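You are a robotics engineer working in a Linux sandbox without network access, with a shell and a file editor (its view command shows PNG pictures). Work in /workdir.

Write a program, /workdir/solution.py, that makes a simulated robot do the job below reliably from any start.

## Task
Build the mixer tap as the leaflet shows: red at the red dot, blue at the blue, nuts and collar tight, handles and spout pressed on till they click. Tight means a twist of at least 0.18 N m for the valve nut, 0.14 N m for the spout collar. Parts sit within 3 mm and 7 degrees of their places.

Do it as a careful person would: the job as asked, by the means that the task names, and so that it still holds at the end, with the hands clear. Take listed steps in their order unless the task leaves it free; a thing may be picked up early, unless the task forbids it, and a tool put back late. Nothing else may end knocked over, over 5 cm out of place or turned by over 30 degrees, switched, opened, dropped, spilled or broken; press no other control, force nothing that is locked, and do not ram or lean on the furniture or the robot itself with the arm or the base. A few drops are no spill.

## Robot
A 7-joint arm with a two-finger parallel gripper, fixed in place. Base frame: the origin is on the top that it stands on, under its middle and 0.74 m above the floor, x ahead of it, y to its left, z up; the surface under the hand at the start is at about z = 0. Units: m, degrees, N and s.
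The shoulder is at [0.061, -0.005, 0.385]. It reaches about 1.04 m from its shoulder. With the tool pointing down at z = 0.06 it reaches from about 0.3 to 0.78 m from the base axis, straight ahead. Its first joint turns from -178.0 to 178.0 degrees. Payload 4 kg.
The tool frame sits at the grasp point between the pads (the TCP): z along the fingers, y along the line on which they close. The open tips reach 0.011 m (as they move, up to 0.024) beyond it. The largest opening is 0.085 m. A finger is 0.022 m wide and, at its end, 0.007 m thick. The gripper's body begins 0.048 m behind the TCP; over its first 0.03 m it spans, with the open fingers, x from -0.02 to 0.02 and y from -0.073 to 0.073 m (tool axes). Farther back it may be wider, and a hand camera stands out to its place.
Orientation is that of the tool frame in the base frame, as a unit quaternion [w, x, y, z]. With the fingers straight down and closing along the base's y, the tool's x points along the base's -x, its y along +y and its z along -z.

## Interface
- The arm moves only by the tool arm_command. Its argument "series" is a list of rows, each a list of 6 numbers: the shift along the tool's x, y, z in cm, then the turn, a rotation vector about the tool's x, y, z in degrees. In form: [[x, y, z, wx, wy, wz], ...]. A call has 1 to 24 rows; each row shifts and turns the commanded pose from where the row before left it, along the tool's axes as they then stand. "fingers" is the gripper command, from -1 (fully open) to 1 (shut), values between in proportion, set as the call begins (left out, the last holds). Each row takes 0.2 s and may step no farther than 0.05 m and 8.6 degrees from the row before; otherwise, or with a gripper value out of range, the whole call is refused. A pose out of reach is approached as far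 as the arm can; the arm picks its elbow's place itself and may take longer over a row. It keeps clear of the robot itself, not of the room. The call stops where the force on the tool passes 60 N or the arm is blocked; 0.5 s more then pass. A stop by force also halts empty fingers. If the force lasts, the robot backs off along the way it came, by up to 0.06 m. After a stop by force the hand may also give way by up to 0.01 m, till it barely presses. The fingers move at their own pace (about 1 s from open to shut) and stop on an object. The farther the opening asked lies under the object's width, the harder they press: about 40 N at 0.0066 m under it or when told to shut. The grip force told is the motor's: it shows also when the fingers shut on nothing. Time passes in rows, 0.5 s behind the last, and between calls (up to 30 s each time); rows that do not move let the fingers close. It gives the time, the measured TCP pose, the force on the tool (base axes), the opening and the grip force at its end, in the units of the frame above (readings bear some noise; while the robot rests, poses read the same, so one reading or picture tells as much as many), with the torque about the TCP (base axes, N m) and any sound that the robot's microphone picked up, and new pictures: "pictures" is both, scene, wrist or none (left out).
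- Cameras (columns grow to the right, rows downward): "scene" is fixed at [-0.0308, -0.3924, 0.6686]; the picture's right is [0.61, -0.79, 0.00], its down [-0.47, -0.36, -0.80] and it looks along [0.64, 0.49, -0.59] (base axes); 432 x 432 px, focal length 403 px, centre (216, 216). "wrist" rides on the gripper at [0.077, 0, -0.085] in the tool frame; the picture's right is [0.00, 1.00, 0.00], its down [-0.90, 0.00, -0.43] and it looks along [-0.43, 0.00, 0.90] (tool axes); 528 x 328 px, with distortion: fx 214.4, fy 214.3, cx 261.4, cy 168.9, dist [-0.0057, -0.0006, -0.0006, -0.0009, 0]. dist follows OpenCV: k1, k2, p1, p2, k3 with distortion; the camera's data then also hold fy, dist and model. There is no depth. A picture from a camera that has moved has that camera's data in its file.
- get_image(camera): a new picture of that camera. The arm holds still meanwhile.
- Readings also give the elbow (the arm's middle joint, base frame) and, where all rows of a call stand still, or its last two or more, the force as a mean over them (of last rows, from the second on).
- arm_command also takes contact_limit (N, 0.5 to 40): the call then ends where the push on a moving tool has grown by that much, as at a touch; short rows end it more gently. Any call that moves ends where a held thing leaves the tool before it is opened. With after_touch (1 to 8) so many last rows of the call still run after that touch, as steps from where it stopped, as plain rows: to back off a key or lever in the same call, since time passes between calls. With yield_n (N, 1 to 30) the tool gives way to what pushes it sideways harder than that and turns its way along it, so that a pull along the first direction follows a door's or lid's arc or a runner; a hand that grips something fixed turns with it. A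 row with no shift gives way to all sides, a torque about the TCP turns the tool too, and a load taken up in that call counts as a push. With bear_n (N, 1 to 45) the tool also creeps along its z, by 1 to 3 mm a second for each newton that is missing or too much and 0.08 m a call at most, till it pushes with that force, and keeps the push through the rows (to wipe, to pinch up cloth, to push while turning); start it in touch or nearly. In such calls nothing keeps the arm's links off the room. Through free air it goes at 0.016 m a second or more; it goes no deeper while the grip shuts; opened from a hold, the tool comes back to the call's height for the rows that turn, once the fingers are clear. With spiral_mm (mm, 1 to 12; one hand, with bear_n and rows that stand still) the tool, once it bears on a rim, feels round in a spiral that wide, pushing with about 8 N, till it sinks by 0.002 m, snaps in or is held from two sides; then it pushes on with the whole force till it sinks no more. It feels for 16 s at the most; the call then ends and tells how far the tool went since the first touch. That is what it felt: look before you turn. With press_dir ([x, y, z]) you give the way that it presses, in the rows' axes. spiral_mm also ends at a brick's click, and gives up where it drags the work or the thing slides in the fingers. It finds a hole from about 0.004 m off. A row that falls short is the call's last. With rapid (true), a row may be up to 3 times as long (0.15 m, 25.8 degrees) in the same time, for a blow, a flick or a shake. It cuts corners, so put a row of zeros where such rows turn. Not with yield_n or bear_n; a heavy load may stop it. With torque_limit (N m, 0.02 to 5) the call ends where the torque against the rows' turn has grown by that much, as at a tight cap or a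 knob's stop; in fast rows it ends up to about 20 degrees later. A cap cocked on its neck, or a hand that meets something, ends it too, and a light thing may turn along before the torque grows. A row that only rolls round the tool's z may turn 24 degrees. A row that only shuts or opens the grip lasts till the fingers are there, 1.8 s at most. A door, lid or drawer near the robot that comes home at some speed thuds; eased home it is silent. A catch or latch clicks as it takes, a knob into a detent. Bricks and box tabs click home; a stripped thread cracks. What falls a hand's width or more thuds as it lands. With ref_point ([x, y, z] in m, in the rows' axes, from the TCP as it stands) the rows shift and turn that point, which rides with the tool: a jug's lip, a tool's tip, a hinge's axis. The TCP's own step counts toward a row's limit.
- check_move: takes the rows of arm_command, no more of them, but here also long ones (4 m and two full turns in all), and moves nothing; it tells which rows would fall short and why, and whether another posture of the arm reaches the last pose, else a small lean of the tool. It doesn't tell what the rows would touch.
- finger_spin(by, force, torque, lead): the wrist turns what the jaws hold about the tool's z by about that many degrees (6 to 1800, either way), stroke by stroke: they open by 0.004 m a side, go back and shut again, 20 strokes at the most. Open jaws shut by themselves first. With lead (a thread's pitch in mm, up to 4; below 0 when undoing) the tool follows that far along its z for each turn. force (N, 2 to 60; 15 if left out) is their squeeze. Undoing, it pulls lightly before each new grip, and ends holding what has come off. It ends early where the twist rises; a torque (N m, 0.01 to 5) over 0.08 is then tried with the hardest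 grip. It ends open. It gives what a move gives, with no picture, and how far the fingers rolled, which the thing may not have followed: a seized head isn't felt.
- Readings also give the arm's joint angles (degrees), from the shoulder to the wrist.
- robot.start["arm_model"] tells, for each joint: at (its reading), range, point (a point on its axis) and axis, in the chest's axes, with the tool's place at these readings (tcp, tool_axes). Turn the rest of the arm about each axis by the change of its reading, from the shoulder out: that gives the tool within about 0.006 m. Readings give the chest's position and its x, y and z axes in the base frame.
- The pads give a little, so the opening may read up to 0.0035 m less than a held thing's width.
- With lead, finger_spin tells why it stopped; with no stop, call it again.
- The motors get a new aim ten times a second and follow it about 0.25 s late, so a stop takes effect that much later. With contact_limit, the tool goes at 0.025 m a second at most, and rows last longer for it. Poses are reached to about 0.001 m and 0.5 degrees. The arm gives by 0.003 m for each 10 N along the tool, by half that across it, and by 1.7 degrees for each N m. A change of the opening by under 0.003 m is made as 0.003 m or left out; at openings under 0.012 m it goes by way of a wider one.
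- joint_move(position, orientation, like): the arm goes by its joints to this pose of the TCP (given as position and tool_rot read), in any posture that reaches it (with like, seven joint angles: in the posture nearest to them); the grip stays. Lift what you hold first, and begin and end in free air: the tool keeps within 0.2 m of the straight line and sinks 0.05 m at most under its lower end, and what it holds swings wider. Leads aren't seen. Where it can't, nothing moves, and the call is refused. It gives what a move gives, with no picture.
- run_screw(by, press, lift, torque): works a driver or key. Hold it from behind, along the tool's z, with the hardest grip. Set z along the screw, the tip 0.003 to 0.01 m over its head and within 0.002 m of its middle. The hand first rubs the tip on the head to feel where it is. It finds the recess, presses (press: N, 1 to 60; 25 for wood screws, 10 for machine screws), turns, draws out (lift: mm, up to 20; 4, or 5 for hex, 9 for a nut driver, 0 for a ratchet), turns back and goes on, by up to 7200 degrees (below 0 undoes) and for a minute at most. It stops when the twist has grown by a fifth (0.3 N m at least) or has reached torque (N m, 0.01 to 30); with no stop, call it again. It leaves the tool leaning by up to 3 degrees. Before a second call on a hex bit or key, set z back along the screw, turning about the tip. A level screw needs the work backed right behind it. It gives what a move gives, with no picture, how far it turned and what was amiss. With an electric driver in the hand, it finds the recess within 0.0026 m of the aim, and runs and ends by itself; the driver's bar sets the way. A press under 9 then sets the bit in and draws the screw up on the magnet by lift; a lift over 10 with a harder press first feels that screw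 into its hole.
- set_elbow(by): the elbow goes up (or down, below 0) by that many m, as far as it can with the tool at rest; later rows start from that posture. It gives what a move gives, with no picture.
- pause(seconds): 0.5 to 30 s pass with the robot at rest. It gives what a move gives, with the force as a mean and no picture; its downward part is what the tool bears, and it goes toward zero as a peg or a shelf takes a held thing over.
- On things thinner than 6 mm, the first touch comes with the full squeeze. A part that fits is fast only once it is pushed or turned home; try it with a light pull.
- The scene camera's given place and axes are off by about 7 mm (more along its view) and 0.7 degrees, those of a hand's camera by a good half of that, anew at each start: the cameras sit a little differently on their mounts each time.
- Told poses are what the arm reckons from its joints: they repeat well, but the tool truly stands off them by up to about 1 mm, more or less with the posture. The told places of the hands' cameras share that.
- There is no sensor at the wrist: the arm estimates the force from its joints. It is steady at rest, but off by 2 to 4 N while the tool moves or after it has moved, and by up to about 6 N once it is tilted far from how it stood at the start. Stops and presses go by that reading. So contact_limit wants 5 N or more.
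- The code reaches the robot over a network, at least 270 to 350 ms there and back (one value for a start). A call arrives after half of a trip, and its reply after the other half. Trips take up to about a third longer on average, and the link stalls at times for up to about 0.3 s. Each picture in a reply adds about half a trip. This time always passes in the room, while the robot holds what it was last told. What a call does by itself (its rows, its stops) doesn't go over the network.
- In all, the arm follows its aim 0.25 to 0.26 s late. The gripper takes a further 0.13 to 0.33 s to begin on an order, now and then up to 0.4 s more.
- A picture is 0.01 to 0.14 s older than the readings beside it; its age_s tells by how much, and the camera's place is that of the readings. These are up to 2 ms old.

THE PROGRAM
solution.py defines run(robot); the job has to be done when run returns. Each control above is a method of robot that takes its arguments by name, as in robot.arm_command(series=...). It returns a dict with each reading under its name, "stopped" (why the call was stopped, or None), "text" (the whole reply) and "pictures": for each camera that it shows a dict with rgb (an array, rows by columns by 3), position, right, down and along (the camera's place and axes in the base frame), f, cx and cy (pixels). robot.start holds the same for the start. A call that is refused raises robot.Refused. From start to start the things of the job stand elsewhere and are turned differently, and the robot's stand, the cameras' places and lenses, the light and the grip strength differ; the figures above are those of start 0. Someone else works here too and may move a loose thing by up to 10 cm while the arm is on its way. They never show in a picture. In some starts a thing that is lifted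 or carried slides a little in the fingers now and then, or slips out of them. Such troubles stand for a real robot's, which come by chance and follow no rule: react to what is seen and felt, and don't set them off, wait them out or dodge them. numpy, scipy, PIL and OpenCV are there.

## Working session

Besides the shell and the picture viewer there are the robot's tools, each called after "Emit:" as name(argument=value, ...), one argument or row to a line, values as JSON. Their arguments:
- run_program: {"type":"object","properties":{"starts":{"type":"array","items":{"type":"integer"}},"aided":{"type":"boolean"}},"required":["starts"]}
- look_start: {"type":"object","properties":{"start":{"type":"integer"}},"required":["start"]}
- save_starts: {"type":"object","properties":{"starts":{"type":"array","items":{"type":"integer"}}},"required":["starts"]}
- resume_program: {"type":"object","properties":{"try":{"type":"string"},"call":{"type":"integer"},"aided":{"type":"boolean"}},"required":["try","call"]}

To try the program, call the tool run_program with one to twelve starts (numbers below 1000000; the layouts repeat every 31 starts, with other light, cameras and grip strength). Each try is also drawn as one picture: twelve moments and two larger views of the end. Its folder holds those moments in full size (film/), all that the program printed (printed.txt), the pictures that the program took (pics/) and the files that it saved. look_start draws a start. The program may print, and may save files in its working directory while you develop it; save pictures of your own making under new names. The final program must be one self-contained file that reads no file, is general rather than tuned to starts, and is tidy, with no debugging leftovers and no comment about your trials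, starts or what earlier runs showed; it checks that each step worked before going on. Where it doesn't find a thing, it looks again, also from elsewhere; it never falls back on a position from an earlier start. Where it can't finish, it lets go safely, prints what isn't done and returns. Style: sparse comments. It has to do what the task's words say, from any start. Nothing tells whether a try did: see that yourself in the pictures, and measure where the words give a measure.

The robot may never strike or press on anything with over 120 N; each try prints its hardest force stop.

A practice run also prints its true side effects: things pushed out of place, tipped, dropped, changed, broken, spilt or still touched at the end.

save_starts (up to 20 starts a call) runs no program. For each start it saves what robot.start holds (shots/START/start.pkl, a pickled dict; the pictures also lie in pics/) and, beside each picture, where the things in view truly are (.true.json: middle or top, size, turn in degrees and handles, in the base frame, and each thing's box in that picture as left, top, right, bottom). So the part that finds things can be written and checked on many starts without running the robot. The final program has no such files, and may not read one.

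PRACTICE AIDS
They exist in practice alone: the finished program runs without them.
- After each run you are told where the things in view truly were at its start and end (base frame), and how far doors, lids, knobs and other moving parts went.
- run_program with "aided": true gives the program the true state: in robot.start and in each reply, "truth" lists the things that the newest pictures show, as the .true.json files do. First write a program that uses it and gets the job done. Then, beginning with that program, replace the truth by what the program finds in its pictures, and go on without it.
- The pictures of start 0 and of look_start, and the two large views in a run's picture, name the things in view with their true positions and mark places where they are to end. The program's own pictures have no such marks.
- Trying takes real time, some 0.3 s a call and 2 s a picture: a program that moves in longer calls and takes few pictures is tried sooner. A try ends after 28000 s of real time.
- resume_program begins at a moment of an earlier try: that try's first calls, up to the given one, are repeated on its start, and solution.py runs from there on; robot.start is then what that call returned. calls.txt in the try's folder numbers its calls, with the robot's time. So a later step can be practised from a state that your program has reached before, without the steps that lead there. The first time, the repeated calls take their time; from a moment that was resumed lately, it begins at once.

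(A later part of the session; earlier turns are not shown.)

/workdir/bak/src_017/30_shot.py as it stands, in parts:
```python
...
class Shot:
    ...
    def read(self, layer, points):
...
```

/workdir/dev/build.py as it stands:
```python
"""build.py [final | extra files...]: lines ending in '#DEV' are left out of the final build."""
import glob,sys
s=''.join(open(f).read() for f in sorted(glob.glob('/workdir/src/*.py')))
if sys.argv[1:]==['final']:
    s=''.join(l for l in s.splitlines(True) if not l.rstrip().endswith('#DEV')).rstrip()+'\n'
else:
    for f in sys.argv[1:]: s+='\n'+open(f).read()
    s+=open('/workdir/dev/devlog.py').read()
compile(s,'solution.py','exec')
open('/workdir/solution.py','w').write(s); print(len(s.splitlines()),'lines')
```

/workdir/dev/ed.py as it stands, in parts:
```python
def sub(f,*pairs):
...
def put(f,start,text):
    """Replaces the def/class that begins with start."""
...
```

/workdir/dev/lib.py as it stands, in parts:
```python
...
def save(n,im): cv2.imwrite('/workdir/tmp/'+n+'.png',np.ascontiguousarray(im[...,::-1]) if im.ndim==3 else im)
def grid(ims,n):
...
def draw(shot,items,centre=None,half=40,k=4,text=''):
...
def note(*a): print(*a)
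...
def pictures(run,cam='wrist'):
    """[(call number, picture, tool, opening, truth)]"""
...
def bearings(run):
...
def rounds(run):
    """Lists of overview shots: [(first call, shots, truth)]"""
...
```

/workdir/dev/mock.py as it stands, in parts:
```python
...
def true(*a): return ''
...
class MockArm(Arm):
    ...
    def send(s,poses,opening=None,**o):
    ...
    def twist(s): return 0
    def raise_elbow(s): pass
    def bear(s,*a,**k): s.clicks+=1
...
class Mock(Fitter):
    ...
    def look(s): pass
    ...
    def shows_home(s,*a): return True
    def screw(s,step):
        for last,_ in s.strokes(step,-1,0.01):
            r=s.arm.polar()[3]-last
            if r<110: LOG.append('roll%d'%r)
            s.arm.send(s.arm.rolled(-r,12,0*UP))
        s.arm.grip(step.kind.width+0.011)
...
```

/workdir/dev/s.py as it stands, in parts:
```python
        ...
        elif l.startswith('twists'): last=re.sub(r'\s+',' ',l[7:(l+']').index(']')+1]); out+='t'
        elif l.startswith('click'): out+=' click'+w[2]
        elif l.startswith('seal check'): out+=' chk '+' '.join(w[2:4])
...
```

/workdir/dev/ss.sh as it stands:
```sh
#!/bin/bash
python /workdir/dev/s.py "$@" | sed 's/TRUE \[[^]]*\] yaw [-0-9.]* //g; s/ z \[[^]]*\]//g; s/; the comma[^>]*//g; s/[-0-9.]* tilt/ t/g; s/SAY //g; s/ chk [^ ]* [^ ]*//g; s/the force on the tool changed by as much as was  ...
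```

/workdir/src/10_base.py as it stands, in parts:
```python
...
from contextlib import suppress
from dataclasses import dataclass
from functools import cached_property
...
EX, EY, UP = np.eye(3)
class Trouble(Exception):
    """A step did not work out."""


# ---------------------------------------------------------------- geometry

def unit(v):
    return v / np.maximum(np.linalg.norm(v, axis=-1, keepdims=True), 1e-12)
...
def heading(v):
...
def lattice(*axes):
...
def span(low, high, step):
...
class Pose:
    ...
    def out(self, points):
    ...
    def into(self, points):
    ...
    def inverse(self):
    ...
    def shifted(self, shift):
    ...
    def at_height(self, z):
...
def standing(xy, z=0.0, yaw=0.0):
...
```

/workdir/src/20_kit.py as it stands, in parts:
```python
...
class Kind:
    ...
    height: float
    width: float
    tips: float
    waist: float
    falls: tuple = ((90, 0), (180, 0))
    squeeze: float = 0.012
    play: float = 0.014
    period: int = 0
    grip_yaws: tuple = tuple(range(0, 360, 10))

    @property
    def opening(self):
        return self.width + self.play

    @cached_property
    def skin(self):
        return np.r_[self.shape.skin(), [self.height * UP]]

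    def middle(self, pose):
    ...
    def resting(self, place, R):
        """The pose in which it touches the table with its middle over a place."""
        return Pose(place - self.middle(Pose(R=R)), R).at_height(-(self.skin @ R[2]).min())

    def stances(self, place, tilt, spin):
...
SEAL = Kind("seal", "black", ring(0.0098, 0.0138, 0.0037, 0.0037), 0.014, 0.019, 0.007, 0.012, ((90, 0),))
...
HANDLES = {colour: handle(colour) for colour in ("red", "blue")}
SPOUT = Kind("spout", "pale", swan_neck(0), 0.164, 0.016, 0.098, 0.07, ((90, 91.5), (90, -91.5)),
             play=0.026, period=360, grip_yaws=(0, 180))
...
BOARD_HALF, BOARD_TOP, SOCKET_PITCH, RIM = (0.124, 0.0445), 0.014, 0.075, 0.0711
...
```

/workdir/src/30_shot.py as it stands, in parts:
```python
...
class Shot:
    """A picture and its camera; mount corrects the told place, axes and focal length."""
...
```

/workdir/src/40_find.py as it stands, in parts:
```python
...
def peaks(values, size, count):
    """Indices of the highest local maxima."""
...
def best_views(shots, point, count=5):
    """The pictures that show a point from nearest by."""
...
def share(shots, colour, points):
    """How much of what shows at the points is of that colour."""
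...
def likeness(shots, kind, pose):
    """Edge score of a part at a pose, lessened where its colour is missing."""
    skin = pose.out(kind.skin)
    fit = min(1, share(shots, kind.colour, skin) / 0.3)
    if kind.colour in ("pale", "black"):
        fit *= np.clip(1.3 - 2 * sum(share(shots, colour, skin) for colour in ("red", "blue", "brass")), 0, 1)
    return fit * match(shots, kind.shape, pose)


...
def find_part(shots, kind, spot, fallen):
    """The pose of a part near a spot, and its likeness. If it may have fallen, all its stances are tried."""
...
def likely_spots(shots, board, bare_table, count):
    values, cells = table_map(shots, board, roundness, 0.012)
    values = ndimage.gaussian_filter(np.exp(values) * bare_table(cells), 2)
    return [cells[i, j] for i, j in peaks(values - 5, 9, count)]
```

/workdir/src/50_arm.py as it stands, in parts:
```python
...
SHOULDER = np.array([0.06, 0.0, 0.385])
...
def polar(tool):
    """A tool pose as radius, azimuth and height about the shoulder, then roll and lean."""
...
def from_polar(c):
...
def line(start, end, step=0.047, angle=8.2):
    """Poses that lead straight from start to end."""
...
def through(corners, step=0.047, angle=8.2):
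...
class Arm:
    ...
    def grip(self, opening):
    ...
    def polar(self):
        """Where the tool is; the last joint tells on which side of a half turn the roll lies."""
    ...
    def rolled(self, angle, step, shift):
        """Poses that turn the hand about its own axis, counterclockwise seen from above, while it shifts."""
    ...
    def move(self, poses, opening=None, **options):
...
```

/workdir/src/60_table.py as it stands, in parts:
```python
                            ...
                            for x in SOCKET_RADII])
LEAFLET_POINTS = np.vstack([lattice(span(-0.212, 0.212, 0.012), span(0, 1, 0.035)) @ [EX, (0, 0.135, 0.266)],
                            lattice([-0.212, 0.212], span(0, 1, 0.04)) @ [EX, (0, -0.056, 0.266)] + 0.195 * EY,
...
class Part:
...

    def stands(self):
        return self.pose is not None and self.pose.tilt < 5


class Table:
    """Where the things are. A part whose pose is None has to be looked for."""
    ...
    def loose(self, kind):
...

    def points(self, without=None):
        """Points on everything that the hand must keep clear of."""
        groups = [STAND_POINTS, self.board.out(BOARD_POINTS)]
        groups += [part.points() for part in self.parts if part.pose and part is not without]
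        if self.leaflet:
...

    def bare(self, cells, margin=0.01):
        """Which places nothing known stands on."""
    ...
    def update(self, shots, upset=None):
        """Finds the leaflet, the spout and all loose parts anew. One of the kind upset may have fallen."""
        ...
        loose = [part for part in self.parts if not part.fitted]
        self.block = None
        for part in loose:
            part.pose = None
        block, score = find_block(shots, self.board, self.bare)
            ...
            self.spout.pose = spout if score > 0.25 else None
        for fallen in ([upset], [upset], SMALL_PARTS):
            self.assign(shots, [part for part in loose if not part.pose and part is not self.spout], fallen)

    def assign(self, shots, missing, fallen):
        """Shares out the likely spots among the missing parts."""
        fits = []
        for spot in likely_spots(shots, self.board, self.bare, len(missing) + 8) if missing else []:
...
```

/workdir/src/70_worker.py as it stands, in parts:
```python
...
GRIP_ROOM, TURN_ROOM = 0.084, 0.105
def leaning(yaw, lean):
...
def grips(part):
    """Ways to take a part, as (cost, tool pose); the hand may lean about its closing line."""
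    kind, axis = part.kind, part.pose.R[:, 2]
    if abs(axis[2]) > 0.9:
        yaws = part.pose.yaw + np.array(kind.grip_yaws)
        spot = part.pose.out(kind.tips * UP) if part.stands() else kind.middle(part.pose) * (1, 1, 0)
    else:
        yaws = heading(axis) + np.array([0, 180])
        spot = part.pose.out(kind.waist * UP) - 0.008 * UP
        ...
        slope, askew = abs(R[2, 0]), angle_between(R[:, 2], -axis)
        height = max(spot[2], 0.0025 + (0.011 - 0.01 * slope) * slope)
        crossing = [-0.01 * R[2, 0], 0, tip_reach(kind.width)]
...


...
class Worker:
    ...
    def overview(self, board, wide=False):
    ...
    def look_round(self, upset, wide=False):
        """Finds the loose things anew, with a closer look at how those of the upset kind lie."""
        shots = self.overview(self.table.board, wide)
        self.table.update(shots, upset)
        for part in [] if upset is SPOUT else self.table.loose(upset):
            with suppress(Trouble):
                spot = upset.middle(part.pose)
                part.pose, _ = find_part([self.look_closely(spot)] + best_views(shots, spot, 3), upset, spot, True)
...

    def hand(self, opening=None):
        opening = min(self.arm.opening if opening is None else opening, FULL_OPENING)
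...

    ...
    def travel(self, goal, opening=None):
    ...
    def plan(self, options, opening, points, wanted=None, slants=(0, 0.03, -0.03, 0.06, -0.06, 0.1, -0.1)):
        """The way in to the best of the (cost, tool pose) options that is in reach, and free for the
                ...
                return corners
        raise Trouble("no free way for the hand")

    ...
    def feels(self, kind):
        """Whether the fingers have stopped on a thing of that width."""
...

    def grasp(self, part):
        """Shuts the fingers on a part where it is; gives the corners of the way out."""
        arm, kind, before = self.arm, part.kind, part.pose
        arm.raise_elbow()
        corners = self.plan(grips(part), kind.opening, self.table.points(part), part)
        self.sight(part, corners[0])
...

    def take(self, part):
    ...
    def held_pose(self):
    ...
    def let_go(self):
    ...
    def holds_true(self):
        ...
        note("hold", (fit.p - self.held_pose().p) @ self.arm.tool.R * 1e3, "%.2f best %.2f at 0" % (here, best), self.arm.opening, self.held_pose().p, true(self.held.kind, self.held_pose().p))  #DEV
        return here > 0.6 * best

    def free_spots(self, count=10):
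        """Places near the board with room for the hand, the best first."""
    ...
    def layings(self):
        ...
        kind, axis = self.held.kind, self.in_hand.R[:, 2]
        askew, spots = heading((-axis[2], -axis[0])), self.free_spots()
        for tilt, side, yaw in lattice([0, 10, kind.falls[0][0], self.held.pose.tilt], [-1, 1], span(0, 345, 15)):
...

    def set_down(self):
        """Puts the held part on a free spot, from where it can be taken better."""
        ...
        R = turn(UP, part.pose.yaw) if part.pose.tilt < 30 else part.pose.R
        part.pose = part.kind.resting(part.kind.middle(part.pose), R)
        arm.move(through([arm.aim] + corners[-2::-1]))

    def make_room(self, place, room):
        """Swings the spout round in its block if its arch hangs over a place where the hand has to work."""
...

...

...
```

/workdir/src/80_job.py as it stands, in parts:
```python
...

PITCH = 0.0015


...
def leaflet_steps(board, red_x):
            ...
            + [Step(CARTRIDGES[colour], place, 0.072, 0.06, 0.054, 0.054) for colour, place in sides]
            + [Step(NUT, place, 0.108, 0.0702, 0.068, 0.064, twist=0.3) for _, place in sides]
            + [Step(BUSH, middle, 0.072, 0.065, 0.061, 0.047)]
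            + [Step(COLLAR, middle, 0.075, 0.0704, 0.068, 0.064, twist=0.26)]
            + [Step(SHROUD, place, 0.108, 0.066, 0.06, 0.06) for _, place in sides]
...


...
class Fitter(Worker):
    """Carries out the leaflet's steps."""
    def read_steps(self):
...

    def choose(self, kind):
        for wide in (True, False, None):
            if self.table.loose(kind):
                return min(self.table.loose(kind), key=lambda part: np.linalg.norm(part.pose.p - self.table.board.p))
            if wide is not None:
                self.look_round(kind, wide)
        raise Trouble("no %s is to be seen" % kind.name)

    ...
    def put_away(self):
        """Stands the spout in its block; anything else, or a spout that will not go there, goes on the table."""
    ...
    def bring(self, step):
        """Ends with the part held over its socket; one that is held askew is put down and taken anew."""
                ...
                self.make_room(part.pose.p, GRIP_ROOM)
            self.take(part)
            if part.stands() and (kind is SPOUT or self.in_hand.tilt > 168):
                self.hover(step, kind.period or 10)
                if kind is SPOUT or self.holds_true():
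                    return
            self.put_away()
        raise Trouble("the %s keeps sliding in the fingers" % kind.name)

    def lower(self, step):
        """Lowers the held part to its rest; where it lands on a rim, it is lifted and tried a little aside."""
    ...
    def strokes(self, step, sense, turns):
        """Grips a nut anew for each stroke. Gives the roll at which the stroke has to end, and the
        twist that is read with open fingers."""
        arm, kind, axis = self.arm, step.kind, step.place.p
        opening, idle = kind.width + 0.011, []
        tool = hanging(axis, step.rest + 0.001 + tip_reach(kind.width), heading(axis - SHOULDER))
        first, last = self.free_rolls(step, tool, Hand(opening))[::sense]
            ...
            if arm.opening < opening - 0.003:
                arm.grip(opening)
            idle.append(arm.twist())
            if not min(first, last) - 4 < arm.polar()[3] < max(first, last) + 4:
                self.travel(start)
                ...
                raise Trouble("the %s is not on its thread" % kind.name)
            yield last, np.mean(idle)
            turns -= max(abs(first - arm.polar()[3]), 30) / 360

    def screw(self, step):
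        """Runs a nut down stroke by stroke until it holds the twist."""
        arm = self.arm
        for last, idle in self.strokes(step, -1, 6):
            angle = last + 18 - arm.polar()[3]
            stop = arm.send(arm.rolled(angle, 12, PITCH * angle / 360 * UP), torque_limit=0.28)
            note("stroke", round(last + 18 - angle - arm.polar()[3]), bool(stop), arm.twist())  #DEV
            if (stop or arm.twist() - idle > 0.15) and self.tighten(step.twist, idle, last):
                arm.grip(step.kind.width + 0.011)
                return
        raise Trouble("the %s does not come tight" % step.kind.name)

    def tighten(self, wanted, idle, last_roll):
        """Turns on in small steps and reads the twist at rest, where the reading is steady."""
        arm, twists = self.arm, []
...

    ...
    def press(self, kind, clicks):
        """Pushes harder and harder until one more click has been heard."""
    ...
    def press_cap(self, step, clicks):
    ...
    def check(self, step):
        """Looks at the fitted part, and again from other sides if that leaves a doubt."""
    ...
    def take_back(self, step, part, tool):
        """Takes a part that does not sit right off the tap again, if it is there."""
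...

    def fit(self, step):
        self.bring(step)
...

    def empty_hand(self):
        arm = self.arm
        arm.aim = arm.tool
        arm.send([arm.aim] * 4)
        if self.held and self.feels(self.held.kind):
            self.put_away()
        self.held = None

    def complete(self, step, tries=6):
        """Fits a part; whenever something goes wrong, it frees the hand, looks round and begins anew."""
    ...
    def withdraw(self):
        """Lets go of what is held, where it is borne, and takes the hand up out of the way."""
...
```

```bash
cd /workdir && awk '/^STEP collar/{p=1} /^STEP shroud/{p=0} p' runs/023_start28/notes.txt | tail -42 | cut -c1-190
```

```text
  #912 arm_c series=1 1831.0 [0.5596,0.2298,0.0907] [0.2,-0.5,0.7] 0.0377 41.1 tz 0.2 j[7,59,-34,83,39,49,-25] 
  #913 arm_c series=1 1832.0 [0.5596,0.23,0.0909] [1.0,-0.6,0.8] 0.0377 40.3 tz 0.28 j[7,59,-33,83,38,49,-28] 
  #914 arm_c series=1 1833.0 [0.5596,0.23,0.0909] [1.2,-0.8,0.4] 0.0377 41.0 tz 0.15 j[7,59,-32,83,38,49,-30] 
  #915 arm_c series=1 1834.0 [0.5596,0.23,0.0909] [0.2,-0.4,0.0] 0.0377 40.7 tz 0.13 j[8,59,-31,83,37,49,-32] 
  #916 arm_c series=1 1835.1 [0.5596,0.23,0.0909] [0.4,-0.4,-0.2] 0.0377 40.4 tz 0.13 j[8,58,-31,83,36,48,-35] 
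  #917 arm_c series=1 1836.2 [0.5596,0.23,0.0909] [-0.3,-0.2,0.3] 0.0377 40.8 tz 0.15 j[8,58,-30,83,35,48,-37] 
twists [0.05 0.1  0.12 0.18 0.24 0.13 0.21 0.08 0.06 0.06 0.08] idle 0.07
  #918 arm_c series=1 fingers=-0.165 1837.6 [0.5597,0.23,0.0909] [-0.2,-0.4,0.2] 0.05 0.0 tz 0.13 j[8,58,-30,83,35,48,-37] 
  #919 arm_c series=7 1840.4 [0.5601,0.2296,0.0918] [0.3,-0.9,-0.2] 0.05 0.0 tz 0.08 j[-2,68,-55,83,60,61,59] 
  #920 arm_c series=1 fingers=1.0 1841.9 [0.5602,0.2292,0.0914] [1.0,-0.3,0.2] 0.0388 40.9 tz 0.04 j[-2,68,-55,83,60,61,59] 
  #921 arm_c series=16 torque_=0.28 1847.3 [0.5594,0.23,0.0906] [-1.4,-0.9,0.2] 0.0388 41.1 tz 0.17 j[13,56,-21,83,25,45,-76] stopped in row 15: the torque grew by the amount asked; the comm
stroke 157 True 0.17
  #922 arm_c series=1 1848.3 [0.5594,0.2301,0.0905] [-0.4,-0.6,-0.4] 0.0388 41.7 tz 0.21 j[13,56,-20,83,24,45,-78] 
  #923 arm_c series=1 1849.4 [0.5594,0.2301,0.0905] [-0.2,-1.0,-0.7] 0.0388 40.5 tz 0.2 j[14,56,-20,83,23,45,-80] 
  #924 arm_c series=1 1850.4 [0.5594,0.2301,0.0905] [0.6,-1.4,-0.5] 0.0388 40.6 tz 0.16 j[14,56,-19,83,22,45,-82] 
  #925 arm_c series=1 1851.4 [0.5594,0.2301,0.0905] [0.6,-1.4,-0.5] 0.0388 40.7 tz 0.26 j[15,56,-18,83,21,44,-85] 
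  #926 arm_c series=1 1852.4 [0.5595,0.2301,0.0905] [0.8,-1.3,-0.6] 0.0388 40.6 tz 0.03 j[15,56,-17,83,20,44,-87] 
  #927 arm_c series=1 1853.4 [0.5595,0.2302,0.0905] [0.0,-0.9,-0.8] 0.0388 40.6 tz 0.17 j[15,56,-16,83,19,44,-89] 
  #928 arm_c series=1 1854.4 [0.5595,0.2302,0.0905] [0.4,-1.5,0.3] 0.0388 40.4 tz 0.05 j[16,55,-16,83,18,44,-91] 
twists [ 0.13  0.12  0.08  0.18 -0.05  0.09 -0.03] idle 0.08
  #929 arm_c series=1 fingers=-0.165 1855.9 [0.5595,0.2302,0.0904] [0.2,-1.5,0.3] 0.0496 0.0 tz 0.03 j[16,55,-16,83,18,44,-91] 
  #930 arm_c series=10 1859.8 [0.5601,0.2296,0.0917] [0.5,-1.4,-0.2] 0.0496 0.1 tz 0.24 j[-4,72,-62,83,66,66,56] 
  #931 arm_c series=1 fingers=1.0 1862.0 [0.56,0.23,0.0918] [0.2,-1.0,0.3] 0.0388 39.6 tz 0.25 j[-4,71,-62,83,66,66,56] 
  #932 arm_c series=16 torque_=0.28 1866.8 [0.5599,0.23,0.0909] [1.1,-0.5,0.0] 0.0388 39.4 tz 0.08 j[9,58,-28,83,32,47,-106] 
stroke 182 False 0.08
  #933 arm_c series=1 fingers=-0.165 1869.4 [0.5602,0.2292,0.0913] [0.6,-0.8,0.4] 0.0496 0.1 tz 0.27 j[9,58,-28,83,32,47,-106] 
  #934 arm_c series=10 1873.3 [0.5604,0.2297,0.0915] [0.0,-0.9,0.3] 0.0496 0.1 tz 0.32 j[-5,72,-63,83,67,67,56] 
  #935 arm_c series=1 fingers=1.0 1875.5 [0.56,0.2295,0.0917] [0.2,-0.6,0.8] 0.0388 40.4 tz 0.28 j[-5,72,-63,83,67,67,56] 
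  #936 arm_c series=16 torque_=0.28 1877.1 [0.56,0.2297,0.0915] [-0.8,-0.4,-0.1] 0.0388 40.9 tz 0.18 j[-4,70,-59,83,64,64,28] stopped in row 4: the torque grew by the amount asked; the comma
stroke 29 True 0.18
  #937 arm_c series=1 1878.1 [0.5601,0.2297,0.0915] [-0.1,-1.4,-0.2] 0.0388 41.4 tz 0.36 j[-4,70,-59,82,63,64,26] 
  #938 arm_c series=1 1879.2 [0.5601,0.2297,0.0915] [-0.5,-0.8,0.2] 0.0388 40.9 tz 0.41 j[-4,70,-58,82,63,64,24] 
  #939 arm_c series=1 1880.2 [0.5601,0.2297,0.0915] [-1.1,-1.0,0.3] 0.0388 41.1 tz 0.34 j[-3,69,-58,82,62,63,21] 
  #940 arm_c series=1 1881.3 [0.5601,0.23,0.0915] [0.2,-0.7,0.4] 0.0384 40.9 tz 0.31 j[-3,69,-57,82,62,63,18] 
  #941 arm_c series=1 1882.3 [0.56,0.2297,0.0915] [0.0,-0.3,-0.3] 0.0384 40.7 tz 0.03 j[-3,69,-56,83,61,62,15] 
  #942 arm_c series=1 1883.3 [0.56,0.2294,0.0915] [0.5,-0.6,0.2] 0.0381 40.9 tz 0.38 j[-3,68,-56,83,61,62,13] 
  #943 arm_c series=1 1884.3 [0.5601,0.2298,0.0915] [1.1,-1.2,-0.7] 0.0377 40.3 tz 0.81 j[-2,68,-55,83,60,62,10] 
twists [ 0.24  0.29  0.22  0.19 -0.09  0.26  0.69] idle 0.12
  #944 arm_c series=1 fingers=-0.165 1885.7 [0.5601,0.2297,0.0915] [-0.4,-1.0,-0.5] 0.05 0.1 tz 0.28 j[-2,68,-55,83,60,62,9] 
  #945 arm_c series=2 1886.9 [0.56,0.2296,0.118] [0.1,-0.8,-0.8] 0.05 0.1 tz 0.31 j[-3,66,-58,82,59,64,10] 
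  #946 get_i camera=wrist  
check collar dz -0.3 0.58/0.0 TRUE [0.56, 0.23] yaw -88.0 tilt 0 z [0.064, 0.078]
```

```bash
cd /workdir && bash dev/ss.sh 023_start20 023_start1; grep -E "^found seal|^sight|^SAY" runs/023_start20/notes.txt | cut -c1-170 | head -24; ls runs/023_start20 runs/023_start20/film
```

```text
== 023_start20
seal: plan3.2/5.7 T #51heard: thud <dropped t 90> <close 0 aw  t 90> <stopped in row 4: touch> T T hold(0.19,0.32@0) T hold(0.17,0.30@0) T hold(0.21,0.30@0) L4.8 L-0.4
seal: <close 0 ] yaw  t 0> <close 0 ] yaw  t 0> <stopped in row 4: touch> <close 0 aw  t 90> <stopped in row 4: touch> <close 0 aw  t 90> <stopped in row 4: touch> <cpu 290>
== 023_start1
seal: T #52heard: thud <dropped t 90> <close 90 aw  t 90> <close 0 04] yaw  t 0> T hold(0.19,0.34@0) T hold(0.25,0.36@0) L4.6 L0.1
seal: plan16.0 T <dropped t 90> <close 90 w  t 90> <no free way for the hand> <close 90 w  t 90> <no free way for the hand> <close 90 w  t 90> <no free way for the hand> <cpu 152>
found seal [ 0.1258 -0.2263  0.    ] 0 0 0.79
found seal [ 0.1682 -0.4892  0.    ] 0 0 0.7
sight seal [ 0.1675 -0.4893  0.    ] [-0.7766 -0.0997  0.    ] 0 0.78 TRUE [0.168, -0.49] yaw -36.0 tilt 0 z [0.0, 0.014]
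SAY dropped TRUE [0.197, -0.363] yaw -151.0 tilt 90 z [0.014, 0.033]
found seal [ 0.1259 -0.2264  0.    ] 0 0 0.8
found seal [ 0.3017 -0.4016  0.    ] 0 0 0.61
SAY close 0 aw -151.0 tilt 90 z [0.014, 0.033]
sight seal [ 0.3021 -0.4022  0.    ] [-0.2304 -0.8446  0.    ] 0 0.44 TRUE [0.197, -0.363] yaw -151.0 tilt 90 z [0.014, 0.033]
found seal [ 0.1258 -0.2265  0.    ] 0 0 0.79
found seal [ 0.2643 -0.3493  0.0098] 93 90 0.01
found seal [ 0.3724 -0.6688  0.0098] 79 90 0.07
found seal [ 0.3724 -0.6688  0.0098] 79 90 0.07
sight seal [ 0.1249 -0.2257  0.    ] [-0.8593  0.8335  0.    ] 0 0.85 TRUE [0.125, -0.227] yaw 141.0 tilt 0 z [0.0, 0.014]
sight seal [ 0.0491 -0.46    0.    ] [0.2417 0.1892 0.    ] -20 0.85 TRUE [0.049, -0.461] yaw 122.0 tilt 0 z [0.0, 0.014]
sight seal [ 0.0493 -0.461   0.    ] [ 0.4595 -0.2066  0.    ] -20 0.86 TRUE [0.05, -0.462] yaw 123.0 tilt 0 z [0.0, 0.014]
sight seal [ 0.0498 -0.4594  0.    ] [0.5063 0.431  0.    ] -20 0.86 TRUE [0.05, -0.461] yaw 123.0 tilt 0 z [0.0, 0.014]
found seal [-0.1447 -0.0354  0.    ] 0 0 0.21
found seal [ 0.3712 -0.6703  0.0098] 74 90 0.06
found seal [ 0.3712 -0.6703  0.0098] 74 90 0.06
found seal [ 0.3052 -0.401   0.    ] 0 0 0.57
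SAY close 0 ] yaw 152.0 tilt 0 z [0.04, 0.054]
sight seal [ 0.3022 -0.4023  0.    ] [-1.1148 -0.7875  0.    ] 0 0.48 TRUE [0.231, -0.384] yaw 152.0 tilt 0 z [0.04, 0.054]
found seal [ 0.3016 -0.4021  0.    ] 0 0 0.6
SAY close 0 ] yaw 152.0 tilt 0 z [0.04, 0.054]
runs/023_start20:
calls.txt
film
film.png
log.pkl
notes.txt
pics
printed.txt
solution.py

runs/023_start20/film:
00_0s.png
01_21s.png
02_70s.png
03_112s.png
04_146s.png
05_209s.png
06_286s.png
07_357s.png
08_450s.png
09_645s.png
10_755s.png
11_858s.png
```

```bash
cd /workdir && cat > tmp/t.py <<'E'
exec(open('/workdir/dev/lib.py').read())
run='/workdir/runs/023_start20'
mount,board=bearings(run); print(board.p,board.yaw,board.into([0.3017,-0.4016,0]),board.into([0.197,-0.363,0]))
P=[x for x in pictures(run) if 50<x[0]<95]
print([x[0] for x in P])
sh=[Shot(p,mount,t,w) for n,p,t,w,tr in P]
pose=standing((0.3017,-0.4016))
v=best_views(sh,np.array([0.197,-0.363,0.02]),2)+best_views(sh,pose.p,2)
save('a',grid([draw(s,[(SEAL.shape,pose)],k=1.3) for s in v],2))
E
python tmp/t.py
```

```text
[ 0.2295 -0.4597  0.    ] -90.02568533271193 [-0.0581  0.0722  0.    ] [-0.0967 -0.0325  0.    ]
[53, 57, 59, 61, 63, 65, 67, 69, 71, 73, 75, 77, 79, 82, 85, 89, 93]
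```

View /workdir/tmp/a.png

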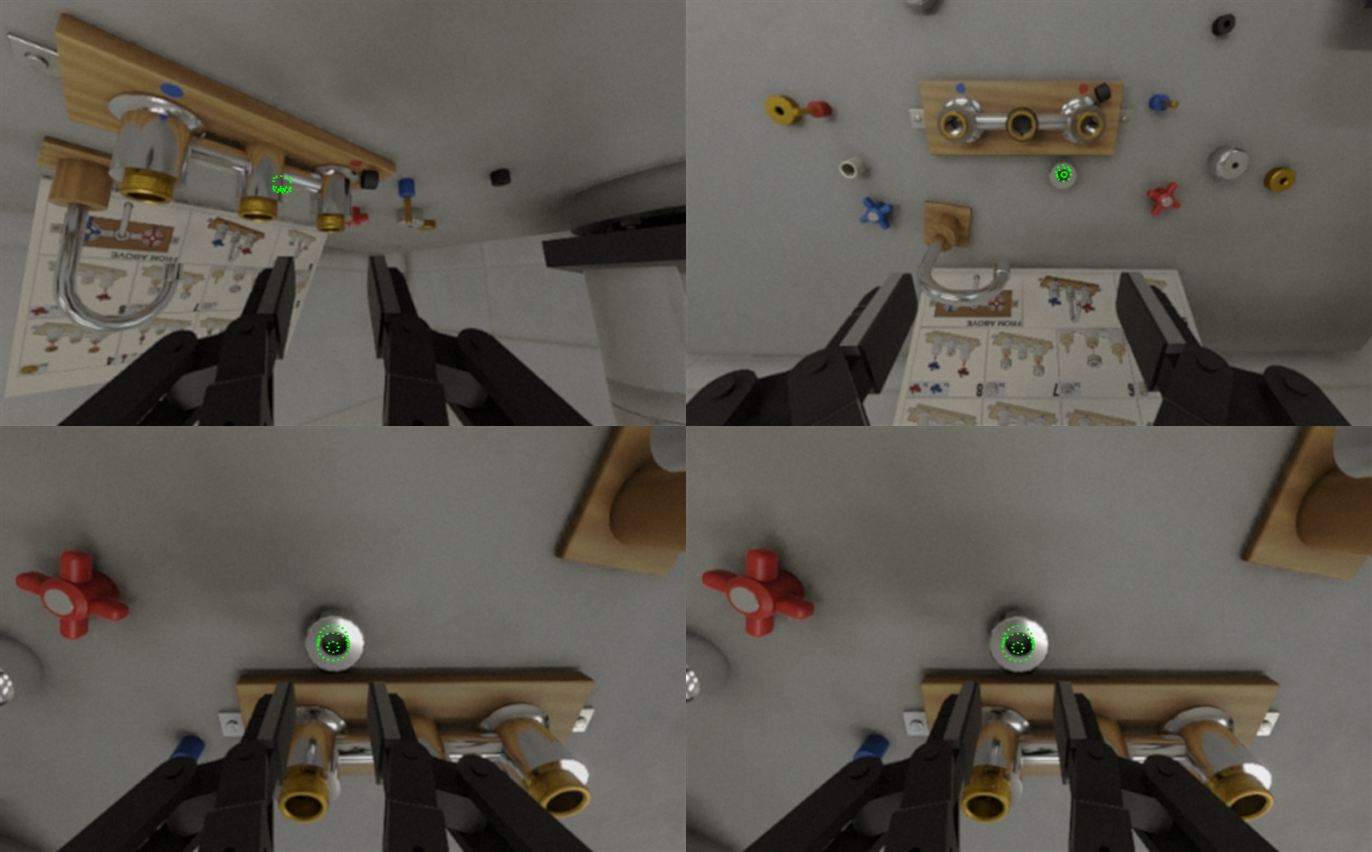

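```bash
cd /workdir && cat > tmp/e.py <<'E'
exec(open('/workdir/dev/ed.py').read())
sub('10_base','''    """A step did not work out."""
''','''    """A step did not work out."""


class Blocked(Trouble):
    """There is no free way for the hand."""
''','from dataclasses import dataclass','from dataclasses import dataclass, replace')
sub('20_kit','''        """The pose in which it touches the table with its middle over a place."""
        return Pose(place - self.middle(Pose(R=R)), R).at_height(-(self.skin @ R[2]).min())
''','''        """The pose in which it rests at the level of a place, with its middle over it."""
        return Pose(place - self.middle(Pose(R=R)), R).at_height(place[2] - (self.skin @ R[2]).min())
''','''    grip_yaws: tuple = tuple(range(0, 360, 10))
''','''    grip_yaws: tuple = tuple(range(0, 360, 10))
    lying_yaws: tuple = (0, 180)
''')
sub('40_find','return [cells[i, j] for i, j in peaks(values - 5, 9, count)]','return [cells[i, j] * (1, 1, 0) for i, j in peaks(values - 5, 9, count)]')
put('50_arm','def raise_elbow','''
    def straighten(self, azimuth):
        """Takes up the usual posture again if the wrist has turned over or the elbow has sunk."""
        self.aim = self.tool
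        if self.joints[5] < 0 or abs(self.joints[4]) > 100:
            home = from_polar([0.45, azimuth, 0.37, 0, 0, 0])
            x, y, z, w = Rotation.from_matrix(home.R).as_quat().tolist()
            self.send(line(self.aim, self.aim.at_height(home.p[2])))
            with suppress(self.robot.Refused):
                self.take(self.robot.joint_move(position=home.p.tolist(), orientation=[w, x, y, z],
                                                like=[azimuth, 20, 0, 80, 0, 80, 0]))
        if abs(self.joints[2]) > 30:
            self.take(self.robot.set_elbow(by=0.3))
        self.aim = self.tool
''')
sub('60_table','''    def stands(self):''','''    def ground(self):
        """The place under its middle, on what bears it."""
        return np.r_[self.kind.middle(self.pose)[:2], self.points()[:, 2].min()]

    def stands(self):''','''LEAFLET_POINTS =''','''BOARD_SPOTS = np.r_[lattice(span(-0.11, 0.11, 0.02), [-0.031, 0.031], [BOARD_TOP]),
                    lattice([-0.11, 0.11], [-0.01, 0.01], [BOARD_TOP])]
LEAFLET_POINTS =''','''        self.block = None
        for part in loose:
''','''        before = {part: part.pose.p for part in loose if part.pose and part.kind is not upset}
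        self.block = None
        for part in loose:
''','''        for fallen in ([upset], [upset], SMALL_PARTS):
            self.assign(shots, [part for part in loose if not part.pose and part is not self.spout], fallen)
''','''        for fallen in ([upset], [upset], SMALL_PARTS):
            if self.missing():
                self.assign(shots, likely_spots(shots, self.board, self.bare, len(self.missing()) + 8), fallen, before)
        for part in [part for part in self.missing() if part.kind is upset][:1]:
            self.search_board(shots, part)
''','''    def points(self, without=None):''','''    def missing(self):
        return [part for part in self.parts if not part.pose and part is not self.spout]

    def points(self, without=None):''')
put('60_table','def assign','''
    def assign(self, shots, spots, fallen, before):
        """Shares out the spots among the missing parts, in favour of those that were there before."""
        missing, fits = self.missing(), []
        for spot in spots:
            views = best_views(shots, spot, 4)
            if views:
                fits.append({kind: find_part(views, kind, spot, kind in fallen) for kind in {p.kind for p in missing}})
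        scores = np.zeros((len(fits), len(missing)))
        for row, col in np.ndindex(scores.shape):
            pose, score = fits[row][missing[col].kind]
            scores[row, col] = score * (1.5 if np.linalg.norm(pose.p - before.get(missing[col], np.inf)) < 0.005 else 1)
        for row, col in sorted(zip(*linear_sum_assignment(-scores)), key=lambda cell: -scores[cell]):
            kind = missing[col].kind
            pose, _ = fits[row][kind]
            note("found", missing[col].kind.name, pose.p, round(pose.yaw), round(pose.tilt), round(_, 2))  #DEV
            if scores[row, col] > (0.26 if kind.colour in HANDLES else 0.33) and self.bare(kind.middle(pose), 0.002):
                missing[col].pose = pose

    def search_board(self, shots, part):
        """Looks for a part that has fallen on the board, beside the tap."""
        fits = [find_part(best_views(shots, spot, 4), part.kind, spot, True) for spot in self.board.out(BOARD_SPOTS)]
        for pose, score in sorted(fits, key=lambda fit: -fit[1]):
            x, y, _ = np.abs(self.board.into(pose.out(part.kind.skin))).T
            note("on board", part.kind.name, self.board.into(pose.p), round(pose.yaw), round(pose.tilt), round(score, 2))  #DEV
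            if score > 0.33 and np.hypot(np.maximum(x - SOCKET_PITCH, 0), y).min() > 0.005:
                part.pose = pose
                return
''')
sub('70_worker','''if part.stands() else kind.middle(part.pose) * (1, 1, 0)''','''if part.stands() else ground''',
'''    kind, axis = part.kind, part.pose.R[:, 2]
    if abs''','''    kind, axis, ground = part.kind, part.pose.R[:, 2], part.ground()
    if abs''','heading(axis) + np.array([0, 180])','heading(axis) + np.array(kind.lying_yaws)',
'max(spot[2], 0.0025 + (0.011','max(spot[2], ground[2] + 0.0025 + (0.011',
'''        shots = self.overview(self.table.board, wide)
''','''        self.straighten()
        shots = self.overview(self.table.board, wide)
''','spot = upset.middle(part.pose)','spot = part.ground()',
'        arm.raise_elbow()\n','        self.straighten()\n',
'raise Trouble("no free way for the hand")','raise Blocked("no free way for the hand")',
'return here > 0.6 * best','return here > 0.6 * best or best < 0.45',
'''    def hand(self, opening=None):''','''    def straighten(self):
        self.arm.straighten(heading(self.table.board.p - SHOULDER))

    def hand(self, opening=None):''',
'heading((-axis[2], -axis[0])), self.free_spots()','heading((-axis[2], -axis[0])) if abs(axis[1]) < 0.7 else 0, self.free_spots()',
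'part.kind.resting(part.kind.middle(part.pose), R)','part.kind.resting(part.ground() * (1, 1, 0), R)',
'''    def make_room(self, place, room):''','''    def free(self, part):
        """Gets at a part that is hemmed in: lifts it out by its two ends, or else moves its neighbour away."""
        kind, pose = part.kind, part.pose
        neighbours = [other for other in self.table.parts if other.pose and not other.fitted
                      and other not in (part, self.table.spout) and np.linalg.norm(other.ground() - part.ground()) < 0.08]
        if abs(pose.tilt - 90) < 20 and not kind.period:
            endwise = Part(replace(kind, width=kind.height, waist=kind.height / 2, lying_yaws=(-90, 90)), pose)
            part.pose = None
            with suppress(Blocked):
                self.take(endwise)
                self.set_down()
                neighbours = None
            part.pose = endwise.pose
        if neighbours is None:
            return
        if not neighbours:
            raise Blocked("the %s is out of the hand's reach" % kind.name)
        self.take(min(neighbours, key=lambda other: np.linalg.norm(other.ground() - part.ground())))
        self.set_down()

    def make_room(self, place, room):''')
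put('70_worker','def free(self','''
    def lift_out(self, part):
        """Moves a lying part to a free spot by its two ends."""
        kind = replace(part.kind, width=part.kind.height, waist=part.kind.height / 2, lying_yaws=(-90, 90))
        endwise, part.pose = Part(kind, part.pose), None
        try:
            self.take(endwise)
            self.set_down()
        finally:
            part.pose = None if self.held else endwise.pose

    def get_at(self, part):
        """Frees a part that is hemmed in: lifts it out, or else moves its nearest neighbour away."""
        note("SAY get at")  #DEV
        if abs(part.pose.tilt - 90) < 20 and not part.kind.period:
            with suppress(Blocked):
                self.lift_out(part)
                return
        others = {np.linalg.norm(other.ground() - part.ground()): other
                  for kind in SMALL_PARTS for other in self.table.loose(kind) if other is not part}
        if min(others, default=np.inf) > 0.08:
            raise Blocked("the hand cannot get at the " + part.kind.name)
        self.take(others[min(others)])
        self.set_down()
''')
put('80_job','def choose','''
    def choose(self, kind):
        if not self.table.loose(kind):
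            raise Trouble("no %s is to be seen" % kind.name)
        return min(self.table.loose(kind), key=lambda part: np.linalg.norm(part.pose.p - self.table.board.p))
''')
sub('80_job','''            self.take(part)
            if part.stands()''','''            try:
                self.take(part)
            except Blocked:
                self.get_at(part)
                continue
            if part.stands()''','twist=0.3)','twist=0.18)','twist=0.26)','twist=0.14)','PITCH = 0.0015\n','PITCH, SPARE_TWIST = 0.0015, 0.06\n',
'''        """Grips a nut anew for each stroke. Gives the roll at which the stroke has to end, and the
        twist that is read with open fingers."""
        arm, kind, axis = self.arm, step.kind, step.place.p
        opening, idle = kind.width + 0.011, []
''','''        """Grips a nut anew for each stroke, and gives the roll at which the stroke has to end."""
        arm, kind, axis, opening = self.arm, step.kind, step.place.p, step.kind.width + 0.011
''','''                arm.grip(opening)
            idle.append(arm.twist())
''','''                arm.grip(opening)
''','''            idle.append(arm.twist())
''','','yield last, np.mean(idle)','yield last')
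put('80_job','def screw','''
    def screw(self, step):
        """Runs a nut down stroke by stroke until it has held the twist twice in a row."""
        arm, proofs = self.arm, 0
        for last in self.strokes(step, -1, 7):
            angle, before = last + 15 - arm.polar()[3], arm.twist()
            stop = arm.send(arm.rolled(angle, 12, PITCH * angle / 360 * UP), torque_limit=0.28)
            note("stroke", round(last + 15 - angle - arm.polar()[3]), bool(stop), arm.twist())  #DEV
            stiff = stop or proofs or arm.twist() - before > 0.15
            proofs = proofs + 1 if stiff and self.held_twist(step.kind) > step.twist + SPARE_TWIST else 0
            if proofs == 2:
                return
        raise Trouble("the %s does not come tight" % step.kind.name)
''')
put('80_job','def tighten','''
    def held_twist(self, kind):
        """Turns on in small steps, then makes the same steps with open fingers, and compares the twists."""
        arm, start, twists = self.arm, self.arm.aim, []
        steps = arm.rolled(-15, 3, 0 * UP)
        for pose in steps:
            arm.move([pose])
            twists.append(arm.twist())
        arm.grip(kind.width + 0.011)
        arm.move([start])
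        for pose in steps:
            arm.move([pose])
            twists.append(-arm.twist())
        note("twist %.2f" % (sum(twists) / len(steps)), twists)  #DEV
        return sum(twists) / len(steps)
''')
put('80_job','def fit(self','''
    def lost_at(self, step):
        """Whether the held part has slipped out right over its socket."""
        return (self.held and self.held.kind is step.kind is not SPOUT and not self.holds()
                and np.hypot(*(self.held_pose().p - step.place.p)[:2]) < 0.01)

    def fit(self, step):
        clicks = self.arm.clicks
        try:
            self.bring(step)
            self.lower(step)
        except Trouble:
            if not self.lost_at(step):
                raise
            note("SAY lost at socket")  #DEV
        part, tool = self.held, self.arm.tool.shifted(step.place.at_height(step.rest).p - self.held_pose().p)
        if step.kind is SPOUT:
            self.press(SPOUT, clicks)
        self.let_go()
        part.fitted, part.pose = True, step.place.at_height(step.home)
        try:
            if step.twist:
                self.screw(step)
            elif step.click and step.kind is not SPOUT:
                self.press_cap(step, clicks)
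            self.check(step)
        except Trouble:
            note("TROUBLE after release", sys.exc_info()[1])  #DEV
            self.take_back(step, part, tool)
            raise
''')
put('80_job','def empty_hand','''
    def empty_hand(self):
        if self.held and self.holds():
            self.put_away()
        self.held = None
''')
sub('70_worker','''    def grasp(self, part):''','''    def holds(self):
        """Whether the held part is still there once the fingers have had time to shut."""
        self.arm.aim = self.arm.tool
        self.arm.send([self.arm.aim] * 4)
        return self.feels(self.held.kind)

    def grasp(self, part):''')
put('80_job','def complete','''
    def complete(self, step, tries=8):
        """Fits a part; whenever something goes wrong, it frees the hand, looks round and begins anew."""
        fitted, wide = sum(part.fitted for part in self.table.parts), False
        for attempt in range(tries):
            try:
                if attempt:
                    self.empty_hand()
                    wide = not wide and not self.table.loose(step.kind)
                    self.look_round(step.kind, wide)
                self.fit(step)
                return
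            except Trouble as trouble:
                note("TROUBLE", trouble); self.look(); self.robot.get_image(camera="scene")  #DEV
                if attempt == tries - 1 or fitted != sum(part.fitted for part in self.table.parts):
                    raise
                print("Trying the %s again: %s." % (step.kind.name, trouble))
''')
E
python tmp/e.py && python - <<'E'
s=open('/workdir/dev/s.py').read()
s=s.replace("""        elif l.startswith('click')""","""        elif l.startswith('twist '): out+='('+w[1].replace('0.','.')+')'
        elif l.startswith('click')""")
open('/workdir/dev/s.py','w').write(s)
s=open('/workdir/dev/mock.py').read()
s=s.replace('def raise_elbow(s): pass','def straighten(s,a): pass').replace('for last,_ in s.strokes','for last in s.strokes')
open('/workdir/dev/mock.py','w').write(s)
E
cd /workdir; cat > tmp/t.py <<'E'
exec(open('/workdir/dev/lib.py').read())
mount,board,R=rounds('023_start20')
t=Table(board)
for r,up in zip(R[:2],(None,SEAL)):
    sh=[Shot(p,mount,tl,w) for n,p,tl,w,tr in r]
    t0=time.time(); t.update(sh,up); print('--',time.time()-t0)
for xy in ((0.3017,-0.4016),(0.1259,-0.2264)):
    p=standing(xy); print(share(best_views(sh,p.p,4),'black',p.out(SEAL.skin)))
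E
python tmp/t.py | tail -24
```

```text
found red cartridge [ 0.2177 -0.7161  0.    ] 0 0 0.55
found red handle [ 0.3365 -0.2554  0.    ] 66 0 0.55
-- 17.9655601978302
leaflet [ 0.4667 -0.4085  0.    ] 0.874177140321163
block [ 0.3853 -0.5759  0.    ] 0.37584357075184627
spout [ 0.3846 -0.5751  0.006 ] 81.31913678995129 0.4326338007629944
found nut [ 0.2189 -0.7655  0.    ] 0 0 0.88
found nut [ 0.3097 -0.0874  0.    ] 0 0 0.82
found collar [ 0.3034 -0.4024  0.    ] 0 0 0.73
found shroud [ 0.2846 -0.1751  0.    ] 0 0 0.69
found blue handle [ 0.359  -0.6728  0.    ] 25 0 0.62
found bush [ 0.2911 -0.6904  0.    ] 0 0 0.62
found shroud [ 0.0899 -0.5742  0.    ] 0 0 0.6
found red handle [ 0.3364 -0.2554  0.    ] 67 0 0.57
found blue cartridge [ 0.2087 -0.2857  0.    ] 0 0 0.57
found red cartridge [ 0.2172 -0.7162  0.    ] 0 0 0.57
found seal [ 0.1259 -0.2264  0.    ] 0 0 0.8
found seal [ 0.2652 -0.3444  0.0098] 1 90 0.03
found seal [ 0.3707 -0.6695  0.0098] 64 90 0.06
found seal [ 0.3707 -0.6695  0.0098] 64 90 0.06
on board seal [-0.091  -0.0286  0.0238] 117 90 0.46
-- 39.575284242630005
0.3516363256117877
0.6592446121515012
```

```bash
cd /workdir && cat > tmp/e.py <<'E'
exec(open('/workdir/dev/ed.py').read())
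sub('40_find','share(shots, kind.colour, skin) / 0.3)','share(shots, kind.colour, skin) / (0.55 if kind is SEAL else 0.3))')
E
python tmp/e.py; (python dev/mock.py 0 13 17 > tmp/m1.txt 2>&1 &) ; python dev/mock.py 22 30 27 2>&1 | tail; sleep 5; cat tmp/m1.txt
cat > tmp/drop3.py <<'E'
def run(robot):
    f=Fitter(robot); steps=f.read_steps(); rng=np.random.default_rng(int(f.mount[0]*1e7)%1000)
    for step in steps:
        note("STEP", step.kind.name, 0)
        try:
            if step.kind is not SPOUT:
                with suppress(Trouble):
                    part=f.choose(step.kind); f.make_room(part.pose.p,GRIP_ROOM); f.take(part)
                    on=rng.random()<0.5
                    opts=[]
                    for _ in range(400):
                        y=0.03 if on else 0.047+max(step.kind.width/2,0.012)
                        spot=f.table.board.out([rng.uniform(-0.11,0.11),rng.choice([-y,y]),0.022 if on else 0.008])
                        R=leaning(rng.uniform(0,360),rng.choice([-55,55]) if step.kind.width<0.025 else rng.uniform(-20,20))@f.in_hand.R
                        opts.append((rng.random(),step.kind.resting(spot,R)@f.in_hand.inverse()))
                    c=f.plan(opts,step.kind.opening,f.table.points(part))
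                    f.travel(c[0]); f.arm.move(through(c,0.02))
                    f.let_go(); f.arm.move(through(c[::-1])); f.look(); note('SAY dropped',on,true(step.kind,part.pose.p))
                f.empty_hand(); f.look_round(step.kind)
            f.complete(step,4)
        except Trouble as e:
            print(step.kind.name,e); f.withdraw(); break
    f.withdraw()
E
python dev/build.py tmp/drop3.py
```

```text
22 +5 j7 100 31s  | seal: plan7.5/3.5 T T gap2.9 [-0.031  0.069  0.03 ] 60 False | collar: <SAY swing -60.0 0.071 0.000 0.000> FAR T T gap3.6 [0.163 0.129 0.128] -65 True | spout: plan7.9/14.0 T
30 +5 j7 117 30s  | collar: <SAY swing -60.0 0.071 0.000 0.000> T plan5.9/4.4 T T gap3.1 [-0.105  0.191  0.051] 116 True
27 +4 j7 100 28s  | nut: <SAY swing -20.0 0.013 0.000 0.000> T T T
0 +1 j7 132 22s 
13 +3 j7 100 26s  | seal: T gap0.0 [0.049 0.487 0.345] 22 False | bush: plan5.2/6.5 T T gap2.1 [-0.071 -0.065  0.049] 69 True | collar: <SAY swing -60.0 0.072 0.000 0.000> T T
17 +4 j7 100 29s  | nut: T gap0.0 [-0.074  0.001  0.095] 16 False | bush: plan5.5/11.4 T T | collar: <SAY swing -60.0 0.072 0.000 0.000> T T
1727 lines
```

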